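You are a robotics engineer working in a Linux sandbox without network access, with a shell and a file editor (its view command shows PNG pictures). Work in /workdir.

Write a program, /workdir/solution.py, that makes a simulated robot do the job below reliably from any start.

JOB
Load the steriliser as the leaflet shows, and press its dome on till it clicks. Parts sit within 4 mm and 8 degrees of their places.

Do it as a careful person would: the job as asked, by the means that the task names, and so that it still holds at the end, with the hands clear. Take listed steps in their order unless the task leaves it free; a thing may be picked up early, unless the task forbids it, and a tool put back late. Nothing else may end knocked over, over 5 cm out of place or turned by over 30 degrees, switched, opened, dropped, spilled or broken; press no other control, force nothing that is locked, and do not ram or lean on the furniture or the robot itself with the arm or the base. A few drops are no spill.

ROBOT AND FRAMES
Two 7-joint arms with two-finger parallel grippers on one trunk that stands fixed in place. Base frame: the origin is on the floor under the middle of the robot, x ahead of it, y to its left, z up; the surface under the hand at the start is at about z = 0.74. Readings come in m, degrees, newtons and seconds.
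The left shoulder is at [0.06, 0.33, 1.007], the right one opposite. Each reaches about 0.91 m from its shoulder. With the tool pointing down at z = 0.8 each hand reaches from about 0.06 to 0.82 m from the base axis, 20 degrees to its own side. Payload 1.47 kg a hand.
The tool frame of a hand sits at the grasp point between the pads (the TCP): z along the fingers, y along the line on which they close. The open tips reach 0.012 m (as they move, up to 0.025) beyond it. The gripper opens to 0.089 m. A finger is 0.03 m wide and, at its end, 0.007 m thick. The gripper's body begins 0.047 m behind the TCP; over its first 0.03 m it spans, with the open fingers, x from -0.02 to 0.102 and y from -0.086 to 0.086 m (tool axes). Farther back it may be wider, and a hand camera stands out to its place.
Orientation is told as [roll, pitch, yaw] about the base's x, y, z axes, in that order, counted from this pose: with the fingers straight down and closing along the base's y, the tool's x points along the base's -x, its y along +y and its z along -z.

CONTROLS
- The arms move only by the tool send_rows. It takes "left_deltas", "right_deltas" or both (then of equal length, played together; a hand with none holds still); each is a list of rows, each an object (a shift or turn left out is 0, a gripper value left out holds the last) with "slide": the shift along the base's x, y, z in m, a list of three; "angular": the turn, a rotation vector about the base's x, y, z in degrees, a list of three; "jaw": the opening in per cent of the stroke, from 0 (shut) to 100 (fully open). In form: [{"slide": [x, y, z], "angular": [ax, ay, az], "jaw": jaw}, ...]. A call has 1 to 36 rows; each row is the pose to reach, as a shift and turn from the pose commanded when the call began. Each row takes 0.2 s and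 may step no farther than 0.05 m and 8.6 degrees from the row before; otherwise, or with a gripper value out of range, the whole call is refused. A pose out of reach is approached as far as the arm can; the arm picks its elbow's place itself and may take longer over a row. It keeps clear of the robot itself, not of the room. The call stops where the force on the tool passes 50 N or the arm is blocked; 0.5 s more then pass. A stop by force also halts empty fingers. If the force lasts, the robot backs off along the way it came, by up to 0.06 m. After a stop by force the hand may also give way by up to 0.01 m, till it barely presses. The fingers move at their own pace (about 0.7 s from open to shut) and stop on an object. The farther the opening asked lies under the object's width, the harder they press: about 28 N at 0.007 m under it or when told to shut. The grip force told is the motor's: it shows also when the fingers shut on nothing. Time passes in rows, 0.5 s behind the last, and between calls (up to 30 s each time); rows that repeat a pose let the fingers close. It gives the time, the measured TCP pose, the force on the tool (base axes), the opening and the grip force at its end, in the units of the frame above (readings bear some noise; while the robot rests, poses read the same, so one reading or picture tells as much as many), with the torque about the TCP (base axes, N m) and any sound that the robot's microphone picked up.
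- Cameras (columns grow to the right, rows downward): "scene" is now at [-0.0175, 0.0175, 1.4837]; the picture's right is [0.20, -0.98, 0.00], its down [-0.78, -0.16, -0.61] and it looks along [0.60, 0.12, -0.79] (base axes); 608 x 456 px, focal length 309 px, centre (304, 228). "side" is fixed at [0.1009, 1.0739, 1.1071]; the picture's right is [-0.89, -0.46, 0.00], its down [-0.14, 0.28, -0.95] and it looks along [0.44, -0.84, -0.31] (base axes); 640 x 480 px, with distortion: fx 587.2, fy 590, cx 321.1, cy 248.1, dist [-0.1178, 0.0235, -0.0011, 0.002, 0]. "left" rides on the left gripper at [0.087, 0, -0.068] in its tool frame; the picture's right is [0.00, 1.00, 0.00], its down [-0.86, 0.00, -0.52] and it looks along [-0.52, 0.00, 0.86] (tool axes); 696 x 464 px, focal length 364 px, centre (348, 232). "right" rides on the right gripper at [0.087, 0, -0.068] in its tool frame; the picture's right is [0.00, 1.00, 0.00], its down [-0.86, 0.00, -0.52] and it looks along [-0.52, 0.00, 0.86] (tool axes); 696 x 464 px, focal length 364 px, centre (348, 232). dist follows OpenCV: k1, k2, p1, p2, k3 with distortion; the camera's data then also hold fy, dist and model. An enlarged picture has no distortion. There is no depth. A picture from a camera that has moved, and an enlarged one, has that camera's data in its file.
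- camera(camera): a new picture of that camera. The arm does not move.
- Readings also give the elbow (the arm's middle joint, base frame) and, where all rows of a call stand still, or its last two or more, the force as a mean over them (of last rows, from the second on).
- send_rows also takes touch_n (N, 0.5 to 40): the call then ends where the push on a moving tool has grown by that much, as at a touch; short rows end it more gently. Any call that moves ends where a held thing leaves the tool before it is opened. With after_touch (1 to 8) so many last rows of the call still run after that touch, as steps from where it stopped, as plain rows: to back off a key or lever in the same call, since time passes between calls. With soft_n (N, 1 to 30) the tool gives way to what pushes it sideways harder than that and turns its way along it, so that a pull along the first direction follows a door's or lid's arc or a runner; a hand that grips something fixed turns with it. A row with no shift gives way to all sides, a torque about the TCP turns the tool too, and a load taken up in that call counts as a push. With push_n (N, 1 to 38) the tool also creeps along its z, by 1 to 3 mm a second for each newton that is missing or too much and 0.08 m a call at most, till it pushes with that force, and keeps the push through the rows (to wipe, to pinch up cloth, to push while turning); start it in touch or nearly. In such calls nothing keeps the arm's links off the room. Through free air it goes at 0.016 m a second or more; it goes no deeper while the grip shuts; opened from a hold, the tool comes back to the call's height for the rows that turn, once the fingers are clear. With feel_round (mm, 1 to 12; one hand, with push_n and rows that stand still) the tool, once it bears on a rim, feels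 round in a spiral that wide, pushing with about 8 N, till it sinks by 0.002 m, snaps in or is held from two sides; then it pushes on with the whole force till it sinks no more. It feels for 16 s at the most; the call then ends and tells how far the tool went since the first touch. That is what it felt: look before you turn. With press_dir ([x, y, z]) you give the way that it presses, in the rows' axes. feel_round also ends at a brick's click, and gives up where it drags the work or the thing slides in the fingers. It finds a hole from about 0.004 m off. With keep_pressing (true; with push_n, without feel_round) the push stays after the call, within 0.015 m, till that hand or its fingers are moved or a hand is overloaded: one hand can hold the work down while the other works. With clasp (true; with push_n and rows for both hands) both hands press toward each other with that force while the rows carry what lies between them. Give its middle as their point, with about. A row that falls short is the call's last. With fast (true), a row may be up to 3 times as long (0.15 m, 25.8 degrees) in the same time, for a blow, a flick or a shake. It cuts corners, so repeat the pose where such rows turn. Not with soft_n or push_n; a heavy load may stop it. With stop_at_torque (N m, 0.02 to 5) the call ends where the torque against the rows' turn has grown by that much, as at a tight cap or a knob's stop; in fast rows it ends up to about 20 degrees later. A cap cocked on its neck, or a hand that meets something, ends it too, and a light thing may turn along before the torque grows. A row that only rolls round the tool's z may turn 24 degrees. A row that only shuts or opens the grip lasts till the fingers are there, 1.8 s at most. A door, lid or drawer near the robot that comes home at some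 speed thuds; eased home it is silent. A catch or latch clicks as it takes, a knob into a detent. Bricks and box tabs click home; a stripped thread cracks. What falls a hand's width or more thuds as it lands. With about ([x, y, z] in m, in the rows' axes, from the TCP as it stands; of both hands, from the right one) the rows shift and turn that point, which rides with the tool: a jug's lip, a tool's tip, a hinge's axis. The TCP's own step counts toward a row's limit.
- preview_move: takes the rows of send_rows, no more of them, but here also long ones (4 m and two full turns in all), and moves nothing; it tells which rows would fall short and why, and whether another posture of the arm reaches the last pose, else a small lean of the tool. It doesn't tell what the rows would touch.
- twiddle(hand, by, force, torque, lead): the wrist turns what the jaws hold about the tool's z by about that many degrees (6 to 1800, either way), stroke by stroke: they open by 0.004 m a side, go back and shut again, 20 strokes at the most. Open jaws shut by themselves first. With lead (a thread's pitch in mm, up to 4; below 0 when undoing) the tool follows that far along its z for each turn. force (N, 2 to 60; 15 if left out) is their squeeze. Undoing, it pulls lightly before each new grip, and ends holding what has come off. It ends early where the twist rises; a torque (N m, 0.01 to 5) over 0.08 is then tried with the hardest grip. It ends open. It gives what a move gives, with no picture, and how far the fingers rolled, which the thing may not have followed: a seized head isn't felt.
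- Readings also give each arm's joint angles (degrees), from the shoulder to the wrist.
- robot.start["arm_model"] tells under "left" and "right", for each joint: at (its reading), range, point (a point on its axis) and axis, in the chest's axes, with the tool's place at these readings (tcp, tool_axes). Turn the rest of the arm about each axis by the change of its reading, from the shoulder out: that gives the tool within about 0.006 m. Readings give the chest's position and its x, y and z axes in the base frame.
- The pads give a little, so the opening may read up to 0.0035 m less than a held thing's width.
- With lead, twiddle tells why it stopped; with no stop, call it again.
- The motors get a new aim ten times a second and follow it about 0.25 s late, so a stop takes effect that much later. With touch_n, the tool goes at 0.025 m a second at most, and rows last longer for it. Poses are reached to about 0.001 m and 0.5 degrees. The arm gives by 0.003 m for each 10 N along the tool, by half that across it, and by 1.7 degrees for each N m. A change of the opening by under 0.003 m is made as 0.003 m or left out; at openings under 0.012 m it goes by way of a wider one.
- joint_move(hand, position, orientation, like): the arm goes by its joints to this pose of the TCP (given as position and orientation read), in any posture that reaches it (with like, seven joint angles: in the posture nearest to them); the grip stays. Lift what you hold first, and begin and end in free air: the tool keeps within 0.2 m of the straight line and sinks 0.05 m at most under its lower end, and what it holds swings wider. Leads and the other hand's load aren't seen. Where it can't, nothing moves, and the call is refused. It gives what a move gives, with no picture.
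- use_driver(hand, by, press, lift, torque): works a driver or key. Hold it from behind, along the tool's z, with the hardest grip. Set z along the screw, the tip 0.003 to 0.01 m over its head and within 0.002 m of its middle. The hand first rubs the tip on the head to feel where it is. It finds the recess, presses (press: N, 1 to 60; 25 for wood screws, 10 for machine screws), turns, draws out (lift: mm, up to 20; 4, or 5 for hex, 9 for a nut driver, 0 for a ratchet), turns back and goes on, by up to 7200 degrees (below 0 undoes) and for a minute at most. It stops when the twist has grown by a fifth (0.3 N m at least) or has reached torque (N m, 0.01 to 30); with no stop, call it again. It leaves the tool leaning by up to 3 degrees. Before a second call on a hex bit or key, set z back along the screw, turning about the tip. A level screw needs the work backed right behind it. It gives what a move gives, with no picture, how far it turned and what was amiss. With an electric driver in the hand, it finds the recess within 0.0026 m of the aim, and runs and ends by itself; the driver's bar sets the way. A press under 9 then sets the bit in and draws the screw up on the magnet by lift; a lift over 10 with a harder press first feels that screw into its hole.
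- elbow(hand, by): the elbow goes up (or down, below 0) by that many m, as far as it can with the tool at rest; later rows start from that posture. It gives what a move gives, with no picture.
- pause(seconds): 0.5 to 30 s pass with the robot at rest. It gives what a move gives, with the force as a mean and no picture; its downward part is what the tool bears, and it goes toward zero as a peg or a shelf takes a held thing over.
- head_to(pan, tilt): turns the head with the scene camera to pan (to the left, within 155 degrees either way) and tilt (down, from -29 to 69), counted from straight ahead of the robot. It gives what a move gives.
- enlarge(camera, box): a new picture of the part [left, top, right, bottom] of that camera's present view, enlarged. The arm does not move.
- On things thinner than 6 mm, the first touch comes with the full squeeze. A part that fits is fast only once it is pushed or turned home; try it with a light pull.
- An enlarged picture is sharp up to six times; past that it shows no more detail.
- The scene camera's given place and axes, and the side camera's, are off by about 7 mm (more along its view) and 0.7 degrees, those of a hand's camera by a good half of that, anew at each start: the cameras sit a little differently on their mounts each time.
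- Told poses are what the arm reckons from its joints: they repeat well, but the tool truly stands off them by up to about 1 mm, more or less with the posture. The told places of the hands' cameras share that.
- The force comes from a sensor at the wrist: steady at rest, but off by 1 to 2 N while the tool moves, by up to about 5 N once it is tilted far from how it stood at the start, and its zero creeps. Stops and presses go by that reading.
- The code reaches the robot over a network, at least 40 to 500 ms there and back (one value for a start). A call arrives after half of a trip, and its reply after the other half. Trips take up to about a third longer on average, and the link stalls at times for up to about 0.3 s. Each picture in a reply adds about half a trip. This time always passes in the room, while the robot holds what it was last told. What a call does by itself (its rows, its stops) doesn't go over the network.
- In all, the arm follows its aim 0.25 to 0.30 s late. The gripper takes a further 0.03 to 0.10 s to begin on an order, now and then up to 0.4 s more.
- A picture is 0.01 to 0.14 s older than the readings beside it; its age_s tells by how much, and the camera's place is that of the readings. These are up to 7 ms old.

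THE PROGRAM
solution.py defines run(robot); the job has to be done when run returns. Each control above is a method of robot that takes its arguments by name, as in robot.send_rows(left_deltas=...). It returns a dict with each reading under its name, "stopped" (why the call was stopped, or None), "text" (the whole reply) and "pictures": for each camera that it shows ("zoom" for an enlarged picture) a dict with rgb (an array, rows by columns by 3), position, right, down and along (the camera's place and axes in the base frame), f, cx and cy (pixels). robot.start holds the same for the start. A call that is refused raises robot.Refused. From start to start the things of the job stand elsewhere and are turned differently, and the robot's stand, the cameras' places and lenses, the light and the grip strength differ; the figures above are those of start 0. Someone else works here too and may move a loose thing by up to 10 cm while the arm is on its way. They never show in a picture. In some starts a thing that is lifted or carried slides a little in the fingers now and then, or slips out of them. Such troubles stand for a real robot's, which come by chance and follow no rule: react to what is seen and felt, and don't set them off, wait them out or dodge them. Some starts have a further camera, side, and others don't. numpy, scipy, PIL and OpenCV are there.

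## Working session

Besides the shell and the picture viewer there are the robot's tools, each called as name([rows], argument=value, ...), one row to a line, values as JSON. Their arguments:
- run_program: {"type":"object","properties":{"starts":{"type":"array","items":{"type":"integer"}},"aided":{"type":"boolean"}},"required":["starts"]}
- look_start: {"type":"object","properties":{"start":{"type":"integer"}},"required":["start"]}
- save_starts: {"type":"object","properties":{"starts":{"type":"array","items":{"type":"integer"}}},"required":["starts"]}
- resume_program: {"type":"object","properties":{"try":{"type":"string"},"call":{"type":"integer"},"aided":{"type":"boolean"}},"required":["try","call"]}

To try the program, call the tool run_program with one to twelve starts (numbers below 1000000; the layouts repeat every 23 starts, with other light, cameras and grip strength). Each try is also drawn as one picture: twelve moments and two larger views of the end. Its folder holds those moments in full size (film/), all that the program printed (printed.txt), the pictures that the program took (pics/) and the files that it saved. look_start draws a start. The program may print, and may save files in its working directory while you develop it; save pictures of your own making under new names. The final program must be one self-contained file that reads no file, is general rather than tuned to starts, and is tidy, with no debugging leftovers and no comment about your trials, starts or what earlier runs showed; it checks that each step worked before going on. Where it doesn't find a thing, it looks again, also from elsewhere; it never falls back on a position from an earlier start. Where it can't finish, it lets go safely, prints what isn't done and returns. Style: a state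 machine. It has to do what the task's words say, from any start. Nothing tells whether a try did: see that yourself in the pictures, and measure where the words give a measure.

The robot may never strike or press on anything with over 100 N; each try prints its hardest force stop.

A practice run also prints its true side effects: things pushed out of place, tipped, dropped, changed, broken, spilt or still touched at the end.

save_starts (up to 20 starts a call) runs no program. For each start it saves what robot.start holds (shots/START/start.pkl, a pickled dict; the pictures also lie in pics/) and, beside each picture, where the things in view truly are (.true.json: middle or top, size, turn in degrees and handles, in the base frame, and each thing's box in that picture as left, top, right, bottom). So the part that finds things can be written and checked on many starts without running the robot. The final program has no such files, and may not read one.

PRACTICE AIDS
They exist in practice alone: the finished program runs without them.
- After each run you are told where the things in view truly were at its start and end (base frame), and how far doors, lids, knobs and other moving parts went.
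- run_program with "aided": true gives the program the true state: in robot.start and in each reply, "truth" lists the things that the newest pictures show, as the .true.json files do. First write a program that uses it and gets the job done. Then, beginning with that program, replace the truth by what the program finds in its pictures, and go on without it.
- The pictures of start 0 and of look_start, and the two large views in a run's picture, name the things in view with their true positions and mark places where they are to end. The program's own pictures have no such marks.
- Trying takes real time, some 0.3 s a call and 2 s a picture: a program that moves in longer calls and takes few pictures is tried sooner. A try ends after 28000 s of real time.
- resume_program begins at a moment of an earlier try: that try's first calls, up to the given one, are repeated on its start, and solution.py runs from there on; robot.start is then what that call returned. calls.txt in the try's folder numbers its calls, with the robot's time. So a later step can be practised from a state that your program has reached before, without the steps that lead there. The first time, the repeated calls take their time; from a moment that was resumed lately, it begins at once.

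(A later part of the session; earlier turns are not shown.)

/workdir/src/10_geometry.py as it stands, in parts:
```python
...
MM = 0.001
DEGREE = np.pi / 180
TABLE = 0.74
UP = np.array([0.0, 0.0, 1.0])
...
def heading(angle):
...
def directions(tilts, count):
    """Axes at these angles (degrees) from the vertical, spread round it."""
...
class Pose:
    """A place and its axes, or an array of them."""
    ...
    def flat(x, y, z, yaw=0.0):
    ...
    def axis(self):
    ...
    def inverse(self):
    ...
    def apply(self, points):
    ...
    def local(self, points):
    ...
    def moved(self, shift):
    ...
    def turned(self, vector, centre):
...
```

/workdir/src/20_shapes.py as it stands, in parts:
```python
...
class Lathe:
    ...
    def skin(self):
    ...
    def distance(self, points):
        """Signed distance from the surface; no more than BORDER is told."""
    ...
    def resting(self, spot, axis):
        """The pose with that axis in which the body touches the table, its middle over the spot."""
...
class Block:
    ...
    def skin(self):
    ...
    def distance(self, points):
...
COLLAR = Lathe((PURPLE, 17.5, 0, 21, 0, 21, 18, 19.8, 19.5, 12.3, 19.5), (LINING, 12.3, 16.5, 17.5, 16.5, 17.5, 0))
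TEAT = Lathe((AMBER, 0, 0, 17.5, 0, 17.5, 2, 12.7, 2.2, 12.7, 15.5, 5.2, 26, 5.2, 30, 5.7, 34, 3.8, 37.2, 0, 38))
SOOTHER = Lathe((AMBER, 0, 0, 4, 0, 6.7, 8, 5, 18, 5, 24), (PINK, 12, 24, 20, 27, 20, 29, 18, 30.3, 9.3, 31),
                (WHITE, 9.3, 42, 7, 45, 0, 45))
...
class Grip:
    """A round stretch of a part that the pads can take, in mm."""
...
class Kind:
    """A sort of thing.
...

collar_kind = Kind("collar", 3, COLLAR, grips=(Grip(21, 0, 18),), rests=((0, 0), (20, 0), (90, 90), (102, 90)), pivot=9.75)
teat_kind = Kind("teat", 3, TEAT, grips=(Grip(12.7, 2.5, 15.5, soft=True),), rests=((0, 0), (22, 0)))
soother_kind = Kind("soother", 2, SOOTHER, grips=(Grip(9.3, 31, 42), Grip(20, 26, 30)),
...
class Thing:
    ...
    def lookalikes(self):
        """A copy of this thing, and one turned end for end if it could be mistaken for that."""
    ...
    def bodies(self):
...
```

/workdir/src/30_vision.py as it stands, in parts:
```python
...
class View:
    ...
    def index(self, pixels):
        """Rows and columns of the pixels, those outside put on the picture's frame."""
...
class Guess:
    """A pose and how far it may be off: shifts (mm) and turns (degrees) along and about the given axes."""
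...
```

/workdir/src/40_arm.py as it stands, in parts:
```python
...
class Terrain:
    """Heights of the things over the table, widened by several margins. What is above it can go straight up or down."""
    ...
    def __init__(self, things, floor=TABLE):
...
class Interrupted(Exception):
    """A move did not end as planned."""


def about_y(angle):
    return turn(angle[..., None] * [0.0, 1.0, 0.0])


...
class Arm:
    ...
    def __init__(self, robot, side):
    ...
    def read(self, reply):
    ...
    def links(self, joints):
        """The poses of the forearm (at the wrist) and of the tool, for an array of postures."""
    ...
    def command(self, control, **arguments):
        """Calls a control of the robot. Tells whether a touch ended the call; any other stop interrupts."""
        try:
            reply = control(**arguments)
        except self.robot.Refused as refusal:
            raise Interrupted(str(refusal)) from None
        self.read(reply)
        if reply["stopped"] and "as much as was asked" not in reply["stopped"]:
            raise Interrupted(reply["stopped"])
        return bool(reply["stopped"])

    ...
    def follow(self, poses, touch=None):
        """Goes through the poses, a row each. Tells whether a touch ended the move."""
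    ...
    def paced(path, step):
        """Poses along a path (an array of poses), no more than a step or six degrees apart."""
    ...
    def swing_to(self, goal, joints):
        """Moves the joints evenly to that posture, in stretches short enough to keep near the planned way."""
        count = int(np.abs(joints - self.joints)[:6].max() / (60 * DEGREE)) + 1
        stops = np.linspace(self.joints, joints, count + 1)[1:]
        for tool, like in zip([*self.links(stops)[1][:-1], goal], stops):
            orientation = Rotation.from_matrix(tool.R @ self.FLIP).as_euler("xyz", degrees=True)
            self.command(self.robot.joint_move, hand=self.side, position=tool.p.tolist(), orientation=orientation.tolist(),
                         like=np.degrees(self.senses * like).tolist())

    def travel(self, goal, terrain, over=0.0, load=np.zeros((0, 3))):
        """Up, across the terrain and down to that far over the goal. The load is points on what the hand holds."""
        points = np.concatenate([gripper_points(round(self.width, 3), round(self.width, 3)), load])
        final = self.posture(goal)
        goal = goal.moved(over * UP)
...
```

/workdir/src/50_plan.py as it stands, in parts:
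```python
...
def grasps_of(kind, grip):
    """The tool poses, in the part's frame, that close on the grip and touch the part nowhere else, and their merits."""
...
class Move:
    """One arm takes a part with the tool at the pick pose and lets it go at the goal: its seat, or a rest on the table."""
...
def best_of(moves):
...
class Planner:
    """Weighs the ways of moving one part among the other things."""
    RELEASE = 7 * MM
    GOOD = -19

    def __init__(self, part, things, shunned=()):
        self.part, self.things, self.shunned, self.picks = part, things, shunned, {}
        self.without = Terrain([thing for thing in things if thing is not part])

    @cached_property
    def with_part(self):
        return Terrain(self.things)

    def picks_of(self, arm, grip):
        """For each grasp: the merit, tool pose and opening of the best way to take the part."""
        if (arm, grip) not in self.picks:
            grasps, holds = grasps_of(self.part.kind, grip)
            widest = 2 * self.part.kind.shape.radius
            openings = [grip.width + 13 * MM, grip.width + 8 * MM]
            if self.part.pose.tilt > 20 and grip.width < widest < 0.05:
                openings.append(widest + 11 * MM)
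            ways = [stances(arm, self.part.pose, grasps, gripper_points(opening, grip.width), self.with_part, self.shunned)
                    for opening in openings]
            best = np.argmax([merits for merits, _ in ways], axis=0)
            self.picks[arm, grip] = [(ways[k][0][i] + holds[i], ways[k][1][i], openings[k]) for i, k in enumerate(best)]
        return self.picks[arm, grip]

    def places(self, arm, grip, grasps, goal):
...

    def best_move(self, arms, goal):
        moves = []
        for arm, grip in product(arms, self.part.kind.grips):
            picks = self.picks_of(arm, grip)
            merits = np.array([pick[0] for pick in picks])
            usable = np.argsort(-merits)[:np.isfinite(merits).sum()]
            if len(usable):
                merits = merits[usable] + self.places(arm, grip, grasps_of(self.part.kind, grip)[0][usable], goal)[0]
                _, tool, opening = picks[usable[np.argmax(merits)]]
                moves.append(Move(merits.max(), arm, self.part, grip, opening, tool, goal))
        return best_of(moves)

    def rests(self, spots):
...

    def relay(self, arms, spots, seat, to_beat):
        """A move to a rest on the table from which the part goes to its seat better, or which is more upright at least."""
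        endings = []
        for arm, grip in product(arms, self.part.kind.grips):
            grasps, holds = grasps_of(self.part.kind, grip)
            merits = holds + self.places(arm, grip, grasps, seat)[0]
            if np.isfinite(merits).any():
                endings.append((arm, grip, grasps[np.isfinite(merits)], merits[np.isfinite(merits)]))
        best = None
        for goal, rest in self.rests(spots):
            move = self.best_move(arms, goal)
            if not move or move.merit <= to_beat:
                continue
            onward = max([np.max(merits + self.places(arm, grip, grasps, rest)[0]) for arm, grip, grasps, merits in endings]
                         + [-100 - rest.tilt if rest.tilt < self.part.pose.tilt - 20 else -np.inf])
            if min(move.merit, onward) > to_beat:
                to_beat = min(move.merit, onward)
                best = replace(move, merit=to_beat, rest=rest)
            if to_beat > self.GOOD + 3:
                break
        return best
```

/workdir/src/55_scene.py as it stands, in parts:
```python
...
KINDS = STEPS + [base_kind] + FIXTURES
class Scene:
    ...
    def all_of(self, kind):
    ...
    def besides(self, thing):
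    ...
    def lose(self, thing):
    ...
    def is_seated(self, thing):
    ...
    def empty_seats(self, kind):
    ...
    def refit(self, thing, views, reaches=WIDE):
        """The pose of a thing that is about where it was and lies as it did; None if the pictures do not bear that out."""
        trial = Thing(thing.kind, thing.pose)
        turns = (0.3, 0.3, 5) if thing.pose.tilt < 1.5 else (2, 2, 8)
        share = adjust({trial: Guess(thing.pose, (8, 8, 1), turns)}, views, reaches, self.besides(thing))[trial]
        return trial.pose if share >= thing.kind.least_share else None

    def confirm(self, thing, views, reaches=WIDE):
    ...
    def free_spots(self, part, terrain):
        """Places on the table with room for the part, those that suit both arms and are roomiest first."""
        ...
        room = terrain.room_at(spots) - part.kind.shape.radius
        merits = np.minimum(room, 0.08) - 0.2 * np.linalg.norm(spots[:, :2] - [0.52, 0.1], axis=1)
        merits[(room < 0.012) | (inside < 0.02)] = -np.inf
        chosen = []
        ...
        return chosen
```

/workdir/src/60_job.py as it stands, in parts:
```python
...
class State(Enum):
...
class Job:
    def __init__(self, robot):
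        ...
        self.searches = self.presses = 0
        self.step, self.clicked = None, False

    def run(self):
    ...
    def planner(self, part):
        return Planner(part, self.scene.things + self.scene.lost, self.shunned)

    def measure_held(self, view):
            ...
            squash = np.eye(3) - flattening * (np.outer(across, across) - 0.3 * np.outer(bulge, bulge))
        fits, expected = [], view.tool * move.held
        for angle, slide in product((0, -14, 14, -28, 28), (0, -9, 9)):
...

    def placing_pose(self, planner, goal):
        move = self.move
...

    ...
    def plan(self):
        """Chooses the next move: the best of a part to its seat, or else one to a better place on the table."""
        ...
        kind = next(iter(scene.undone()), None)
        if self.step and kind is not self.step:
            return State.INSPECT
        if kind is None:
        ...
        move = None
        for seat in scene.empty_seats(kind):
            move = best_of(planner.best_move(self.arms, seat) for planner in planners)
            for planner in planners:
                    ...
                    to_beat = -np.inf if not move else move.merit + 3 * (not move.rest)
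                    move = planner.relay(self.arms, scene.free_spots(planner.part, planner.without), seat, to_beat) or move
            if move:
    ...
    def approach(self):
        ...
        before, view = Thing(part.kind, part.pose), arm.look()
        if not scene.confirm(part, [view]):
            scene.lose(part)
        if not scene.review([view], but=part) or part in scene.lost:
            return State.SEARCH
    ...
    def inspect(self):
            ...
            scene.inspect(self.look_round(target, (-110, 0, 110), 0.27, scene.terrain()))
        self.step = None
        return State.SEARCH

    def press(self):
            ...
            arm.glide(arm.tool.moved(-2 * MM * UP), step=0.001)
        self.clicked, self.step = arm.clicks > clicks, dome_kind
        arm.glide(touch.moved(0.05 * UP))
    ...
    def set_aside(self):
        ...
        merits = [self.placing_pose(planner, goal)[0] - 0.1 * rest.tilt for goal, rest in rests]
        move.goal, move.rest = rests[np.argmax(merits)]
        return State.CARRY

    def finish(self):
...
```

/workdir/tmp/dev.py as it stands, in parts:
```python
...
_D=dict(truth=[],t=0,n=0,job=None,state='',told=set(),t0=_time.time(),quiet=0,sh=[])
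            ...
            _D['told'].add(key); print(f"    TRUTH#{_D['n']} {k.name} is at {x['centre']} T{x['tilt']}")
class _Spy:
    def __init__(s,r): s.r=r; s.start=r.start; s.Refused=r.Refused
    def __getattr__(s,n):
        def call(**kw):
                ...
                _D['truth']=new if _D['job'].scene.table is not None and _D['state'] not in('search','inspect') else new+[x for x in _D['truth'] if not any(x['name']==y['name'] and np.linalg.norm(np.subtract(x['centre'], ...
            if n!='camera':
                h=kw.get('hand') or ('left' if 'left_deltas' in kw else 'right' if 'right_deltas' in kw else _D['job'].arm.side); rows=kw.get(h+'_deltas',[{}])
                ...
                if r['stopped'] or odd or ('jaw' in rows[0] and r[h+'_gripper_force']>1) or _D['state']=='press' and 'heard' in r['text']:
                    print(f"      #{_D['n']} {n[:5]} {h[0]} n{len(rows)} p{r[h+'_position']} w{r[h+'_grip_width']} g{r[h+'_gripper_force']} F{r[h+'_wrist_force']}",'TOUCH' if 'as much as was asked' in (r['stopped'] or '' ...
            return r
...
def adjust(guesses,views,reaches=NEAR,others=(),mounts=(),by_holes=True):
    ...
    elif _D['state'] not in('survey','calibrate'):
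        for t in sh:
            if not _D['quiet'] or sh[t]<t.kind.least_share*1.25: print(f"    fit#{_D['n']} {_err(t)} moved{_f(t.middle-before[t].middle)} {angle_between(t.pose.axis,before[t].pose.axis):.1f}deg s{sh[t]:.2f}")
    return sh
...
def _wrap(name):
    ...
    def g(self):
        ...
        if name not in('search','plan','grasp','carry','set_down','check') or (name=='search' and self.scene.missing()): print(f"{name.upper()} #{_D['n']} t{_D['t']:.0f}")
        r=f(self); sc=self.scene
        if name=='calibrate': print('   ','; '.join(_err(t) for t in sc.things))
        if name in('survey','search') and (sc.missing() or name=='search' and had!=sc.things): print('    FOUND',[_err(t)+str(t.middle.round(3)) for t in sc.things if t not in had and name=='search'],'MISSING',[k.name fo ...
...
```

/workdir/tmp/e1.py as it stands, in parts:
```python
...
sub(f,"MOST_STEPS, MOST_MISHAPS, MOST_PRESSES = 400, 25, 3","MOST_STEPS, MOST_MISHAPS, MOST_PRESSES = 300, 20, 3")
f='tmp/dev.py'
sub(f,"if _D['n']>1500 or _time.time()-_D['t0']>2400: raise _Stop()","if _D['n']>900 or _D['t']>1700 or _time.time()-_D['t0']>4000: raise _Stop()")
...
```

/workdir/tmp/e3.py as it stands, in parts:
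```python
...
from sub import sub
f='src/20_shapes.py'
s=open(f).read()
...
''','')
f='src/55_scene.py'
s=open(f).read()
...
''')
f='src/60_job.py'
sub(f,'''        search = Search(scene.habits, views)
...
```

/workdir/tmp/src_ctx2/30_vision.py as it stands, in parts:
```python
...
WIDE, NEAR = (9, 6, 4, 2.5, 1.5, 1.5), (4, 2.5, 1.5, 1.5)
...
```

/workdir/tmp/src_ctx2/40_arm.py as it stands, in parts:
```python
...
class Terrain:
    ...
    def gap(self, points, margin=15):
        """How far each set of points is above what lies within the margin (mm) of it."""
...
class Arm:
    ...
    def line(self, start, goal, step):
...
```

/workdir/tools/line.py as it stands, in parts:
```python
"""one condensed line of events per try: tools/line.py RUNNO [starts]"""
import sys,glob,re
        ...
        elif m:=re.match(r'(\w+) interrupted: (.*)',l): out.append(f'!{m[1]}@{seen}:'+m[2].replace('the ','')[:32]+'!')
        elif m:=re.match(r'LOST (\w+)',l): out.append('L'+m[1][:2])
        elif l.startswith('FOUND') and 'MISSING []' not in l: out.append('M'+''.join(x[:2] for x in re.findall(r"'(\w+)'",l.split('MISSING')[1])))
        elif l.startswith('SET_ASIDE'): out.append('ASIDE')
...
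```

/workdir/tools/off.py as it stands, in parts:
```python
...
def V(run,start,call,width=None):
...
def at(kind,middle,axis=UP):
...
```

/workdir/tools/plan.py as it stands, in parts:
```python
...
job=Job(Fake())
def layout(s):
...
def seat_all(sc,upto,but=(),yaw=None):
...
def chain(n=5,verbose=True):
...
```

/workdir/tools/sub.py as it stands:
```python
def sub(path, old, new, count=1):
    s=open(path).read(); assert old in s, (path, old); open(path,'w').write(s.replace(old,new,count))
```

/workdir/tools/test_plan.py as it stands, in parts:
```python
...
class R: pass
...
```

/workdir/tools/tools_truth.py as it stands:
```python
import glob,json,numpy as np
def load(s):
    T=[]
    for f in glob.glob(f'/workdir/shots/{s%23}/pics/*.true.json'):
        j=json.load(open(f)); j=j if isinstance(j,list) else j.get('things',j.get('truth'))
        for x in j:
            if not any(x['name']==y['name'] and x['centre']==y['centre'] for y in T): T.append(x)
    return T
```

```bash
cd /workdir && cat > tmp/e4.py <<'EOF'
import sys; sys.path.insert(0,'tools')
from sub import sub
f='src/20_shapes.py'
sub(f,'''collar_kind = Kind("collar", 3, COLLAR, grips=(Grip(21, 0, 18),), rests=((0, 0), (20, 0), (90, 90), (102, 90)), pivot=9.75)''',
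'''collar_kind = Kind("collar", 3, COLLAR, grips=(Grip(21, 0, 18),),
                   rests=((0, 0), (20, 0), (36, 0), (90, 90), (102, 90)), pivot=9.75)''')
sub(f,"rests=((0, 0), (22, 0)))","rests=((0, 0), (22, 0), (38, 0)))")
f='src/40_arm.py'
sub(f,'''    """A move did not end as planned."""
''','''    """A move did not end as planned."""


class Refusal(Interrupted):
    """The robot would not begin a move."""
''')
sub(f,"raise Interrupted(str(refusal)) from None","raise Refusal(str(refusal)) from None")
sub(f,'''            self.command(self.robot.joint_move, hand=self.side, position=tool.p.tolist(), orientation=orientation.tolist(),
                         like=np.degrees(self.senses * like).tolist())
''','''            try:
                self.command(self.robot.joint_move, hand=self.side, position=tool.p.tolist(),
                             orientation=orientation.tolist(), like=np.degrees(self.senses * like).tolist())
            except Refusal:
                way = self.links(np.linspace(self.joints, like, 20))[1]
                self.follow(self.paced(way.moved(np.linspace(self.tool.p - way.p[0], tool.p - way.p[-1], 20)), 0.03))
''')
f='src/50_plan.py'
sub(f,'''    def __init__(self, part, things, shunned=()):
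        self.part, self.things, self.shunned, self.picks = part, things, shunned, {}
''','''    def __init__(self, arms, part, things, shunned=()):
        self.arms, self.part, self.things, self.shunned, self.picks = arms, part, things, shunned, {}
''')
sub(f,'''    def picks_of(self, arm, grip):''','''    @cached_property
    def holds(self):
        """The arms and grips that can take the part now; a spare grip only if no other can."""
        for grips in (self.part.kind.grips, self.part.kind.spare_grips):
            if holds := [hold for hold in product(self.arms, grips) if any(np.isfinite(pick[0]) for pick in self.picks_of(*hold))]:
                return holds
        return []

    def picks_of(self, arm, grip):''')
sub(f,'''    def best_move(self, arms, goal):
        moves = []
        for arm, grip in product(arms, self.part.kind.grips):
            picks = self.picks_of(arm, grip)
            merits = np.array([pick[0] for pick in picks])
            usable = np.argsort(-merits)[:np.isfinite(merits).sum()]
            if len(usable):
                merits = merits[usable] + self.places(arm, grip, grasps_of(self.part.kind, grip)[0][usable], goal)[0]
                _, tool, opening = picks[usable[np.argmax(merits)]]
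                moves.append(Move(merits.max(), arm, self.part, grip, opening, tool, goal))
        return best_of(moves)
''','''    def best_move(self, goal, rest=None):
        moves = []
        for arm, grip in self.holds:
            picks = self.picks_of(arm, grip)
            merits = np.array([pick[0] for pick in picks])
            usable = np.nonzero(np.isfinite(merits))[0]
            merits = merits[usable] + self.places(arm, grip, grasps_of(self.part.kind, grip)[0][usable], goal)[0]
            _, tool, opening = picks[usable[np.argmax(merits)]]
            moves.append(Move(merits.max(), arm, self.part, grip, opening, tool, goal, rest))
        return best_of(moves)
''')
sub(f,"def relay(self, arms, spots, seat, to_beat):","def relay(self, spots, seat, to_beat):")
sub(f,'''        for arm, grip in product(arms, self.part.kind.grips):
            grasps, holds = grasps_of''','''        for arm, grip in product(self.arms, self.part.kind.grips):
            grasps, holds = grasps_of''')
sub(f,"move = self.best_move(arms, goal)","move = self.best_move(goal, rest)")
sub(f,"replace(move, merit=to_beat, rest=rest)","replace(move, merit=to_beat)")
f='src/55_scene.py'
sub(f,'''        trial = Thing(thing.kind, thing.pose)
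        turns = (0.3, 0.3, 5) if thing.pose.tilt < 1.5 else (2, 2, 8)
        share = adjust({trial: Guess(thing.pose, (8, 8, 1), turns)}, views, reaches, self.besides(thing))[trial]
        return trial.pose if share >= thing.kind.least_share else None
''','''        trials, turns = thing.lookalikes(), (0.3, 0.3, 5) if thing.pose.tilt < 1.5 else (2, 2, 8)
        shares = adjust({trial: Guess(trial.pose, (8, 8, 1), turns) for trial in trials}, views, reaches, self.besides(thing))
        return trials[0].pose if shares[trials[0]] >= max(thing.kind.least_share, 0.85 * max(shares.values())) else None
''')
f='src/60_job.py'
sub(f,"return Planner(part, self.scene","return Planner(self.arms, part, self.scene")
sub(f,"planner.best_move(self.arms, seat)","planner.best_move(seat)")
sub(f,"planner.relay(self.arms, scene","planner.relay(scene")
s=open(f).read()
a=s.index("        fits, expected = [], view.tool"); b=s.index("    def placing_pose")
s=s[:a]+'''        kind, expected, fits = move.part.kind, view.tool * move.held, []
        # Of the dome the camera sees only the knob well, which does not tell how the dome leans.
        swings, spread = ((0,), 0.2) if kind is dome_kind else ((0, -14, 14, -28, 28), 4)
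        for angle, slide in product(swings, (0, -9, 9)):
            start = expected.turned(angle * DEGREE * view.tool.R[:, 1], expected.apply(move.grip.middle)).moved(slide * MM * UP)
            part = Thing(kind, start, squash)
            share = adjust({part: Guess(start, (3, 0.5, 3), (0.2, spread, 0.2), view.tool.R)}, [view], WIDE[1:])[part]
            fits.append((share - 0.25 * bool(angle or slide), part.pose))
            if fits[0][0] > kind.least_share:
                break
        share, pose = max(fits, key=lambda fit: fit[0])
        if share > 0.8 * kind.least_share:
            move.held = view.tool.inverse() * pose

'''+s[b:]
open(f,'w').write(s)
sub(f,"        self.step, self.clicked = None, False\n","        self.step, self.in_doubt, self.clicked = None, False, False\n        self.unconfirmed = np.zeros(3)\n")
sub(f,"        if self.step and kind is not self.step:\n","        if self.in_doubt or self.step and kind is not self.step:\n")
sub(f,"        self.step = None\n        return State.SEARCH","        self.step, self.in_doubt = None, False\n        return State.SEARCH")
sub(f,"self.clicked, self.step = arm.clicks > clicks, dome_kind","self.clicked, self.in_doubt = arm.clicks > clicks, True")
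sub(f,"        move.goal, move.rest = rests[np.argmax(merits)]\n","        move.goal, move.rest = rests[np.argmax(merits)]\n        self.in_doubt = True\n")
sub(f,'''        if not scene.confirm(part, [view]):
            scene.lose(part)
        if not scene.review''','''        if not scene.confirm(part, [view]) and np.linalg.norm(part.middle - self.unconfirmed) > 4 * MM:
            self.unconfirmed = part.middle
            scene.lose(part)
        if not scene.review''')
f='tmp/dev.py'
sub(f,'''            if n!='camera':''','''            if n=='camera':
                j=_D['job']; a=j.left if kw['camera']=='left' else j.right
                _dump(dict(n=_D['n'],state=_D['state'],side=a.side,tool=(a.tool.p,a.tool.R),width=a.width,error=a.mount.error,truth=r.get('truth'),things=_things(j.scene.things),
                           held=(j.move.part.kind.name,j.move.held.p,j.move.held.R,j.move.grip.radius) if j.move and j.move.held else None))
            else:''')
sub(f,"class _Spy:","""def _things(ts): return [(t.kind.name,t.pose.p,t.pose.R) for t in ts]
def _dump(x):
    import pickle
    with open('dump.pkl','ab') as f: pickle.dump(x,f)
class _Spy:""")
sub(f,"""'TOUCH' if 'as much""","""f"TOUCH M{r[h+'_wrist_torque']}" if 'as much""")
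sub(f,"        r=f(self); sc=self.scene\n","        if name=='plan': _dump(dict(n=_D['n'],state='plan',things=_things(self.scene.things),lost=_things(self.scene.lost),table=self.scene.table))\n        r=f(self); sc=self.scene\n")
sub(f,"""        for t in sh:
""","""        for t in list(sh)[:1]:
""")
sub(f,"""s{sh[t]:.2f}")""","""s{'/'.join(f'{x:.2f}' for x in sh.values())}")""")
sub('tools/line.py',"out.append('L'+m[1][:2])","out.append('L'+m[1][:3])")
sub('tools/line.py',"x[:2] for x","x[:3] for x")
EOF
python3 tmp/e4.py; cat > tmp/c.py <<'EOF'
exec(open('tools/plan.py').read())
for k in range(0,8,2):
    sc=layout(5); t=sc.all_of(teat_kind)[0]; seat_all(sc,teat_kind,[t],-118)
    t.pose=TEAT.resting(np.array([.576,.002,TABLE]),directions([108],8)[k]); print(k,chain())
sc=layout(8); t=[t for t in sc.all_of(bottle_kind) if t.pose.tilt>45][0];t.pose=at(bottle_kind,t.middle,-t.pose.axis).pose*Pose.flat(0,0,0); 
for flip in (0,1):
    sc=layout(8); t=[t for t in sc.all_of(bottle_kind) if t.pose.tilt>45][0]; t.pose=at(bottle_kind,t.middle,t.pose.axis*(1,-1)[flip]).pose; seat_all(sc,bottle_kind,[t],-97); print(t.pose.axis.round(1),chain())
sc=layout(0); t=sc.all_of(collar_kind)[0]; seat_all(sc,collar_kind,[t],175); t.pose=COLLAR.resting(np.array([.54,-.081,TABLE]),-UP); print(chain())
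sc=layout(12); t=[t for t in sc.all_of(soother_kind) if t.pose.tilt<45][0]; seat_all(sc,soother_kind,[t],156); t.pose=SOOTHER.resting(np.array([.404,.15,TABLE]),-UP); print(chain())
print(resource.getrusage(0).ru_maxrss/1e3)
EOF
python3 tmp/c.py
```

```text
0 ['r teat T108->T38 R[0.48 0.06] m-14 r12.7/2.5 (1s)', 'l teat T0->T0 m-8 r12.7/2.5 (1s)']
2 ['r teat T108->T38 R[0.48 0.06] m-14 r12.7/2.5 (1s)', 'l teat T0->T0 m-8 r12.7/2.5 (1s)']
4 ['r teat T108->T38 R[0.48 0.06] m-14 r12.7/2.5 (1s)', 'l teat T0->T0 m-8 r12.7/2.5 (1s)']
6 ['r teat T108->T38 R[0.48 0.06] m-14 r12.7/2.5 (0s)', 'l teat T0->T0 m-8 r12.7/2.5 (1s)']
[1. 0. 0.] ['l bottle T90->T90 R[0.46 0.1 ] m-12 r24.5/27 (3s)', 'l bottle T90->T0 m-12 r24.5/72 (1s)']
[-1. -0. -0.] ['l bottle T90->T0 m-13 r24.5/72 (1s)']
['r collar T180->T90 R[0.37 0.01] m-14 r21/0 (2s)', 'l collar T90->T0 m-14 r21/0 (1s)']
['r soother T180->T129 R[0.46 0.05] m-229 r20/26 (7s)', 'r soother T129->T59 R[0.46 0.05] m-15 r20/26 (1s)', 'r soother T59->T0 m-12 r9.3/31 (1s)']
199.636
```

```bash
cd /workdir && python3 - <<'EOF'
import sys; sys.path.insert(0,'tools')
from sub import sub
sub('src/55_scene.py',"merits = np.minimum(room, 0.08) - 0.2","merits = np.minimum(room, 0.08) + np.minimum(inside, 0.08) - 0.2")
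EOF
./build.sh tmp/dev.py
cat > tmp/d.py <<'EOF'
exec(open('tools/plan.py').read())
rng=np.random.default_rng(0); out=open('tmp/tumble.pkl','wb')
for i in range(120):
    s=i%20; kind=[collar_kind,teat_kind,soother_kind,bottle_kind,teat_kind,collar_kind][i//20]
    sc=layout(s); ps=sc.all_of(kind); t=ps[rng.integers(len(ps))]; seat_all(sc,kind,[t]); base=sc.all_of(base_kind)[0].middle
    tilt={collar_kind:[90,180],teat_kind:[108],soother_kind:[59,129],bottle_kind:[90]}[kind]; home=t.middle
    for _ in range(200):
        spot=home+(base-home)*rng.uniform(0,.7)*rng.integers(2)+rng.normal(size=3)*.04; spot[2]=TABLE
        T=np.radians(rng.choice(tilt)); t.pose=kind.shape.resting(spot,np.sin(T)*heading(rng.uniform(0,6.28))+np.cos(T)*UP)
        pts=t.pose.apply(kind.shape.skin)
        if cv2.pointPolygonTest(sc.table,(float(spot[0]),float(spot[1])),True)>-.03 and Terrain(sc.besides(t)).gap(pts,1)>-.001: break
    rec=(s,kind.name,[(x.kind.name,x.pose.p,x.pose.R) for x in sc.things],sc.table)
    c=chain(4); bad=any('FAIL' in x for x in c) or not sc.is_seated(t)
    if bad: pickle.dump(rec,out); out.flush()
    print(i,'BAD' if bad else 'ok',len(c),kind.name,spot.round(2),round(np.degrees(T)),c if bad else '',flush=True)
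EOF
OMP_NUM_THREADS=1 OPENBLAS_NUM_THREADS=1 nice python3 tmp/d.py > tmp/tumble.txt 2>&1; grep -c ok tmp/tumble.txt; grep -v ' ok ' tmp/tumble.txt | cut -c1-220
```

```text
106
23 BAD 1 teat [ 0.61 -0.13  0.74] 108 ['FAIL(0s)']
28 BAD 1 teat [0.72 0.05 0.74] 108 ['FAIL(0s)']
29 BAD 1 teat [ 0.52 -0.14  0.74] 108 ['FAIL(0s)']
30 BAD 1 teat [ 0.45 -0.3   0.74] 108 ['FAIL(0s)']
34 BAD 1 teat [ 0.49 -0.23  0.74] 108 ['FAIL(0s)']
43 BAD 1 soother [0.46 0.09 0.74] 129 ['FAIL(2s)']
51 BAD 1 soother [0.46 0.28 0.74] 129 ['FAIL(3s)']
80 BAD 1 teat [ 0.45 -0.1   0.74] 108 ['FAIL(0s)']
81 BAD 1 teat [ 0.62 -0.11  0.74] 108 ['FAIL(0s)']
82 BAD 1 teat [ 0.68 -0.11  0.74] 108 ['FAIL(0s)']
87 BAD 1 teat [ 0.59 -0.28  0.74] 108 ['FAIL(0s)']
93 BAD 1 teat [ 0.48 -0.14  0.74] 108 ['FAIL(0s)']
96 BAD 1 teat [ 0.62 -0.21  0.74] 108 ['FAIL(0s)']
113 BAD 1 collar [ 0.68 -0.02  0.74] 90 ['FAIL(1s)']
```

```bash
cd /workdir && cat > tmp/e.py <<'EOF'
exec(open('tools/plan.py').read())
K={k.name:k for k in KINDS}
def cases():
    f=open('tmp/tumble.pkl','rb')
    while True:
        try: s,kn,ts,table=pickle.load(f)
        except EOFError: return
        sc=job.scene; sc.things=[Thing(K[n],Pose(p,R)) for n,p,R in ts]; sc.table=table; sc.lost=[]
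        yield s,sc,[t for t in sc.all_of(K[kn]) if not sc.is_seated(t)][0]
if __name__=='__main__' and len(sys.argv)>1:
  for s,sc,t in cases():
    pts=t.pose.apply(t.kind.shape.skin[::5]); near=sorted((min(b.distance(p.local(pts)).min() for b,p in o.bodies()),o.kind.name,i) for i,o in enumerate(sc.things) if o is not t)[:3]
    res=[]
    for d,n,i in near:
        P=Planner(job.arms,t,[o for o in sc.things if o is not sc.things[i]]); res.append(f"{n} {d*1000:.0f}{'*' if P.holds and P.relay(sc.free_spots(t,P.without)[:2],sc.empty_seats(t.kind)[0],-np.inf) else ''}")
    print(s,t.kind.name,'picks',len(job.planner(t).holds),res)
EOF
python3 tmp/e.py x
```

```text
3 teat picks 0 ['dome 21*', 'collar 50', 'collar 50']
8 teat picks 0 ['base 35', 'dome 42', 'rack 47']
9 teat picks 0 ['dome 7*', 'collar 50', 'collar 50']
10 teat picks 1 ['collar 50', 'collar 50', 'collar 50']
14 teat picks 0 ['dome 20*', 'collar 50', 'collar 50']
3 soother picks 2 ['bottle 20*', 'board 21', 'collar 50']
11 soother picks 2 ['bottle 10*', 'board 18', 'collar 50']
0 teat picks 2 ['collar 50', 'collar 50', 'collar 50']
1 teat picks 0 ['base 24', 'dome 30*', 'rack 34']
2 teat picks 0 ['dome 22*', 'collar 50', 'collar 50']
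7 teat picks 0 ['collar 50', 'collar 50', 'collar 50']
13 teat picks 2 ['collar 50', 'collar 50', 'collar 50']
16 teat picks 0 ['dome 9*', 'collar 50', 'collar 50']
13 collar picks 0 ['base 4*', 'dome 6*', 'rack 18']
```

```bash
cd /workdir && python3 - <<'EOF'
import sys; sys.path.insert(0,'tools')
from sub import sub
sub('src/20_shapes.py',"rests=((0, 0), (22, 0), (38, 0)))","rests=((0, 0), (22, 0), (38, 0), (108, 108)))")
f='src/50_plan.py'
sub(f,'''        """A move to a rest on the table from which the part goes to its seat better, or which is more upright at least."""''','''        """A move to a rest on the table from which the part goes to its seat better, or else the most upright rest."""''')
sub(f,'''        best = None
        for goal, rest in self.rests(spots):''','''        best = None
        for goal, rest in self.rests(spots if endings else []):''')
sub(f,'''            onward = max([np.max(merits + self.places(arm, grip, grasps, rest)[0]) for arm, grip, grasps, merits in endings]
                         + [-100 - rest.tilt if rest.tilt < self.part.pose.tilt - 20 else -np.inf])
''','''            onward = max(-100 - rest.tilt + move.merit,
                         *(np.max(merits + self.places(arm, grip, grasps, rest)[0]) for arm, grip, grasps, merits in endings))
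''')
EOF
cat >> tmp/e.py <<'EOF'
EOF
cat > tmp/f.py <<'EOF'
exec(open('tmp/e.py').read())
for s,sc,t in cases():
    if job.planner(t).holds: print(s,chain(4))
EOF
python3 tmp/f.py; ./build.sh tmp/dev.py
```

```text
10 ['r teat T108->T108 R[0.49 0.01] m-219 r12.7/2.5 (1s)', 'l teat T108->T38 R[ 0.47 -0.07] m-14 r12.7/2.5 (1s)', 'l teat T0->T0 m-8 r12.7/2.5 (1s)']
3 ['l soother T129->T129 R[0.64 0.23] m-243 r20/26 (2s)', 'l soother T129->T59 R[ 0.53 -0.05] m-15 r20/26 (1s)', 'r soother T59->T0 m-12 r9.3/31 (1s)']
11 ['l soother T129->T129 R[0.57 0.05] m-242 r20/26 (4s)', 'r soother T129->T59 R[0.53 0.05] m-15 r20/26 (1s)', 'l soother T59->T0 m-13 r9.3/31 (1s)']
0 ['l teat T108->T108 R[ 0.51 -0.06] m-218 r12.7/2.5 (1s)', 'r teat T108->T38 R[ 0.49 -0.05] m-14 r12.7/2.5 (0s)', 'l teat T0->T0 m-8 r12.7/2.5 (1s)']
13 ['r teat T108->T108 R[0.55 0.09] m-218 r12.7/2.5 (1s)', 'l teat T108->T38 R[ 0.48 -0.04] m-14 r12.7/2.5 (0s)', 'l teat T0->T0 m-8 r12.7/2.5 (1s)']
```

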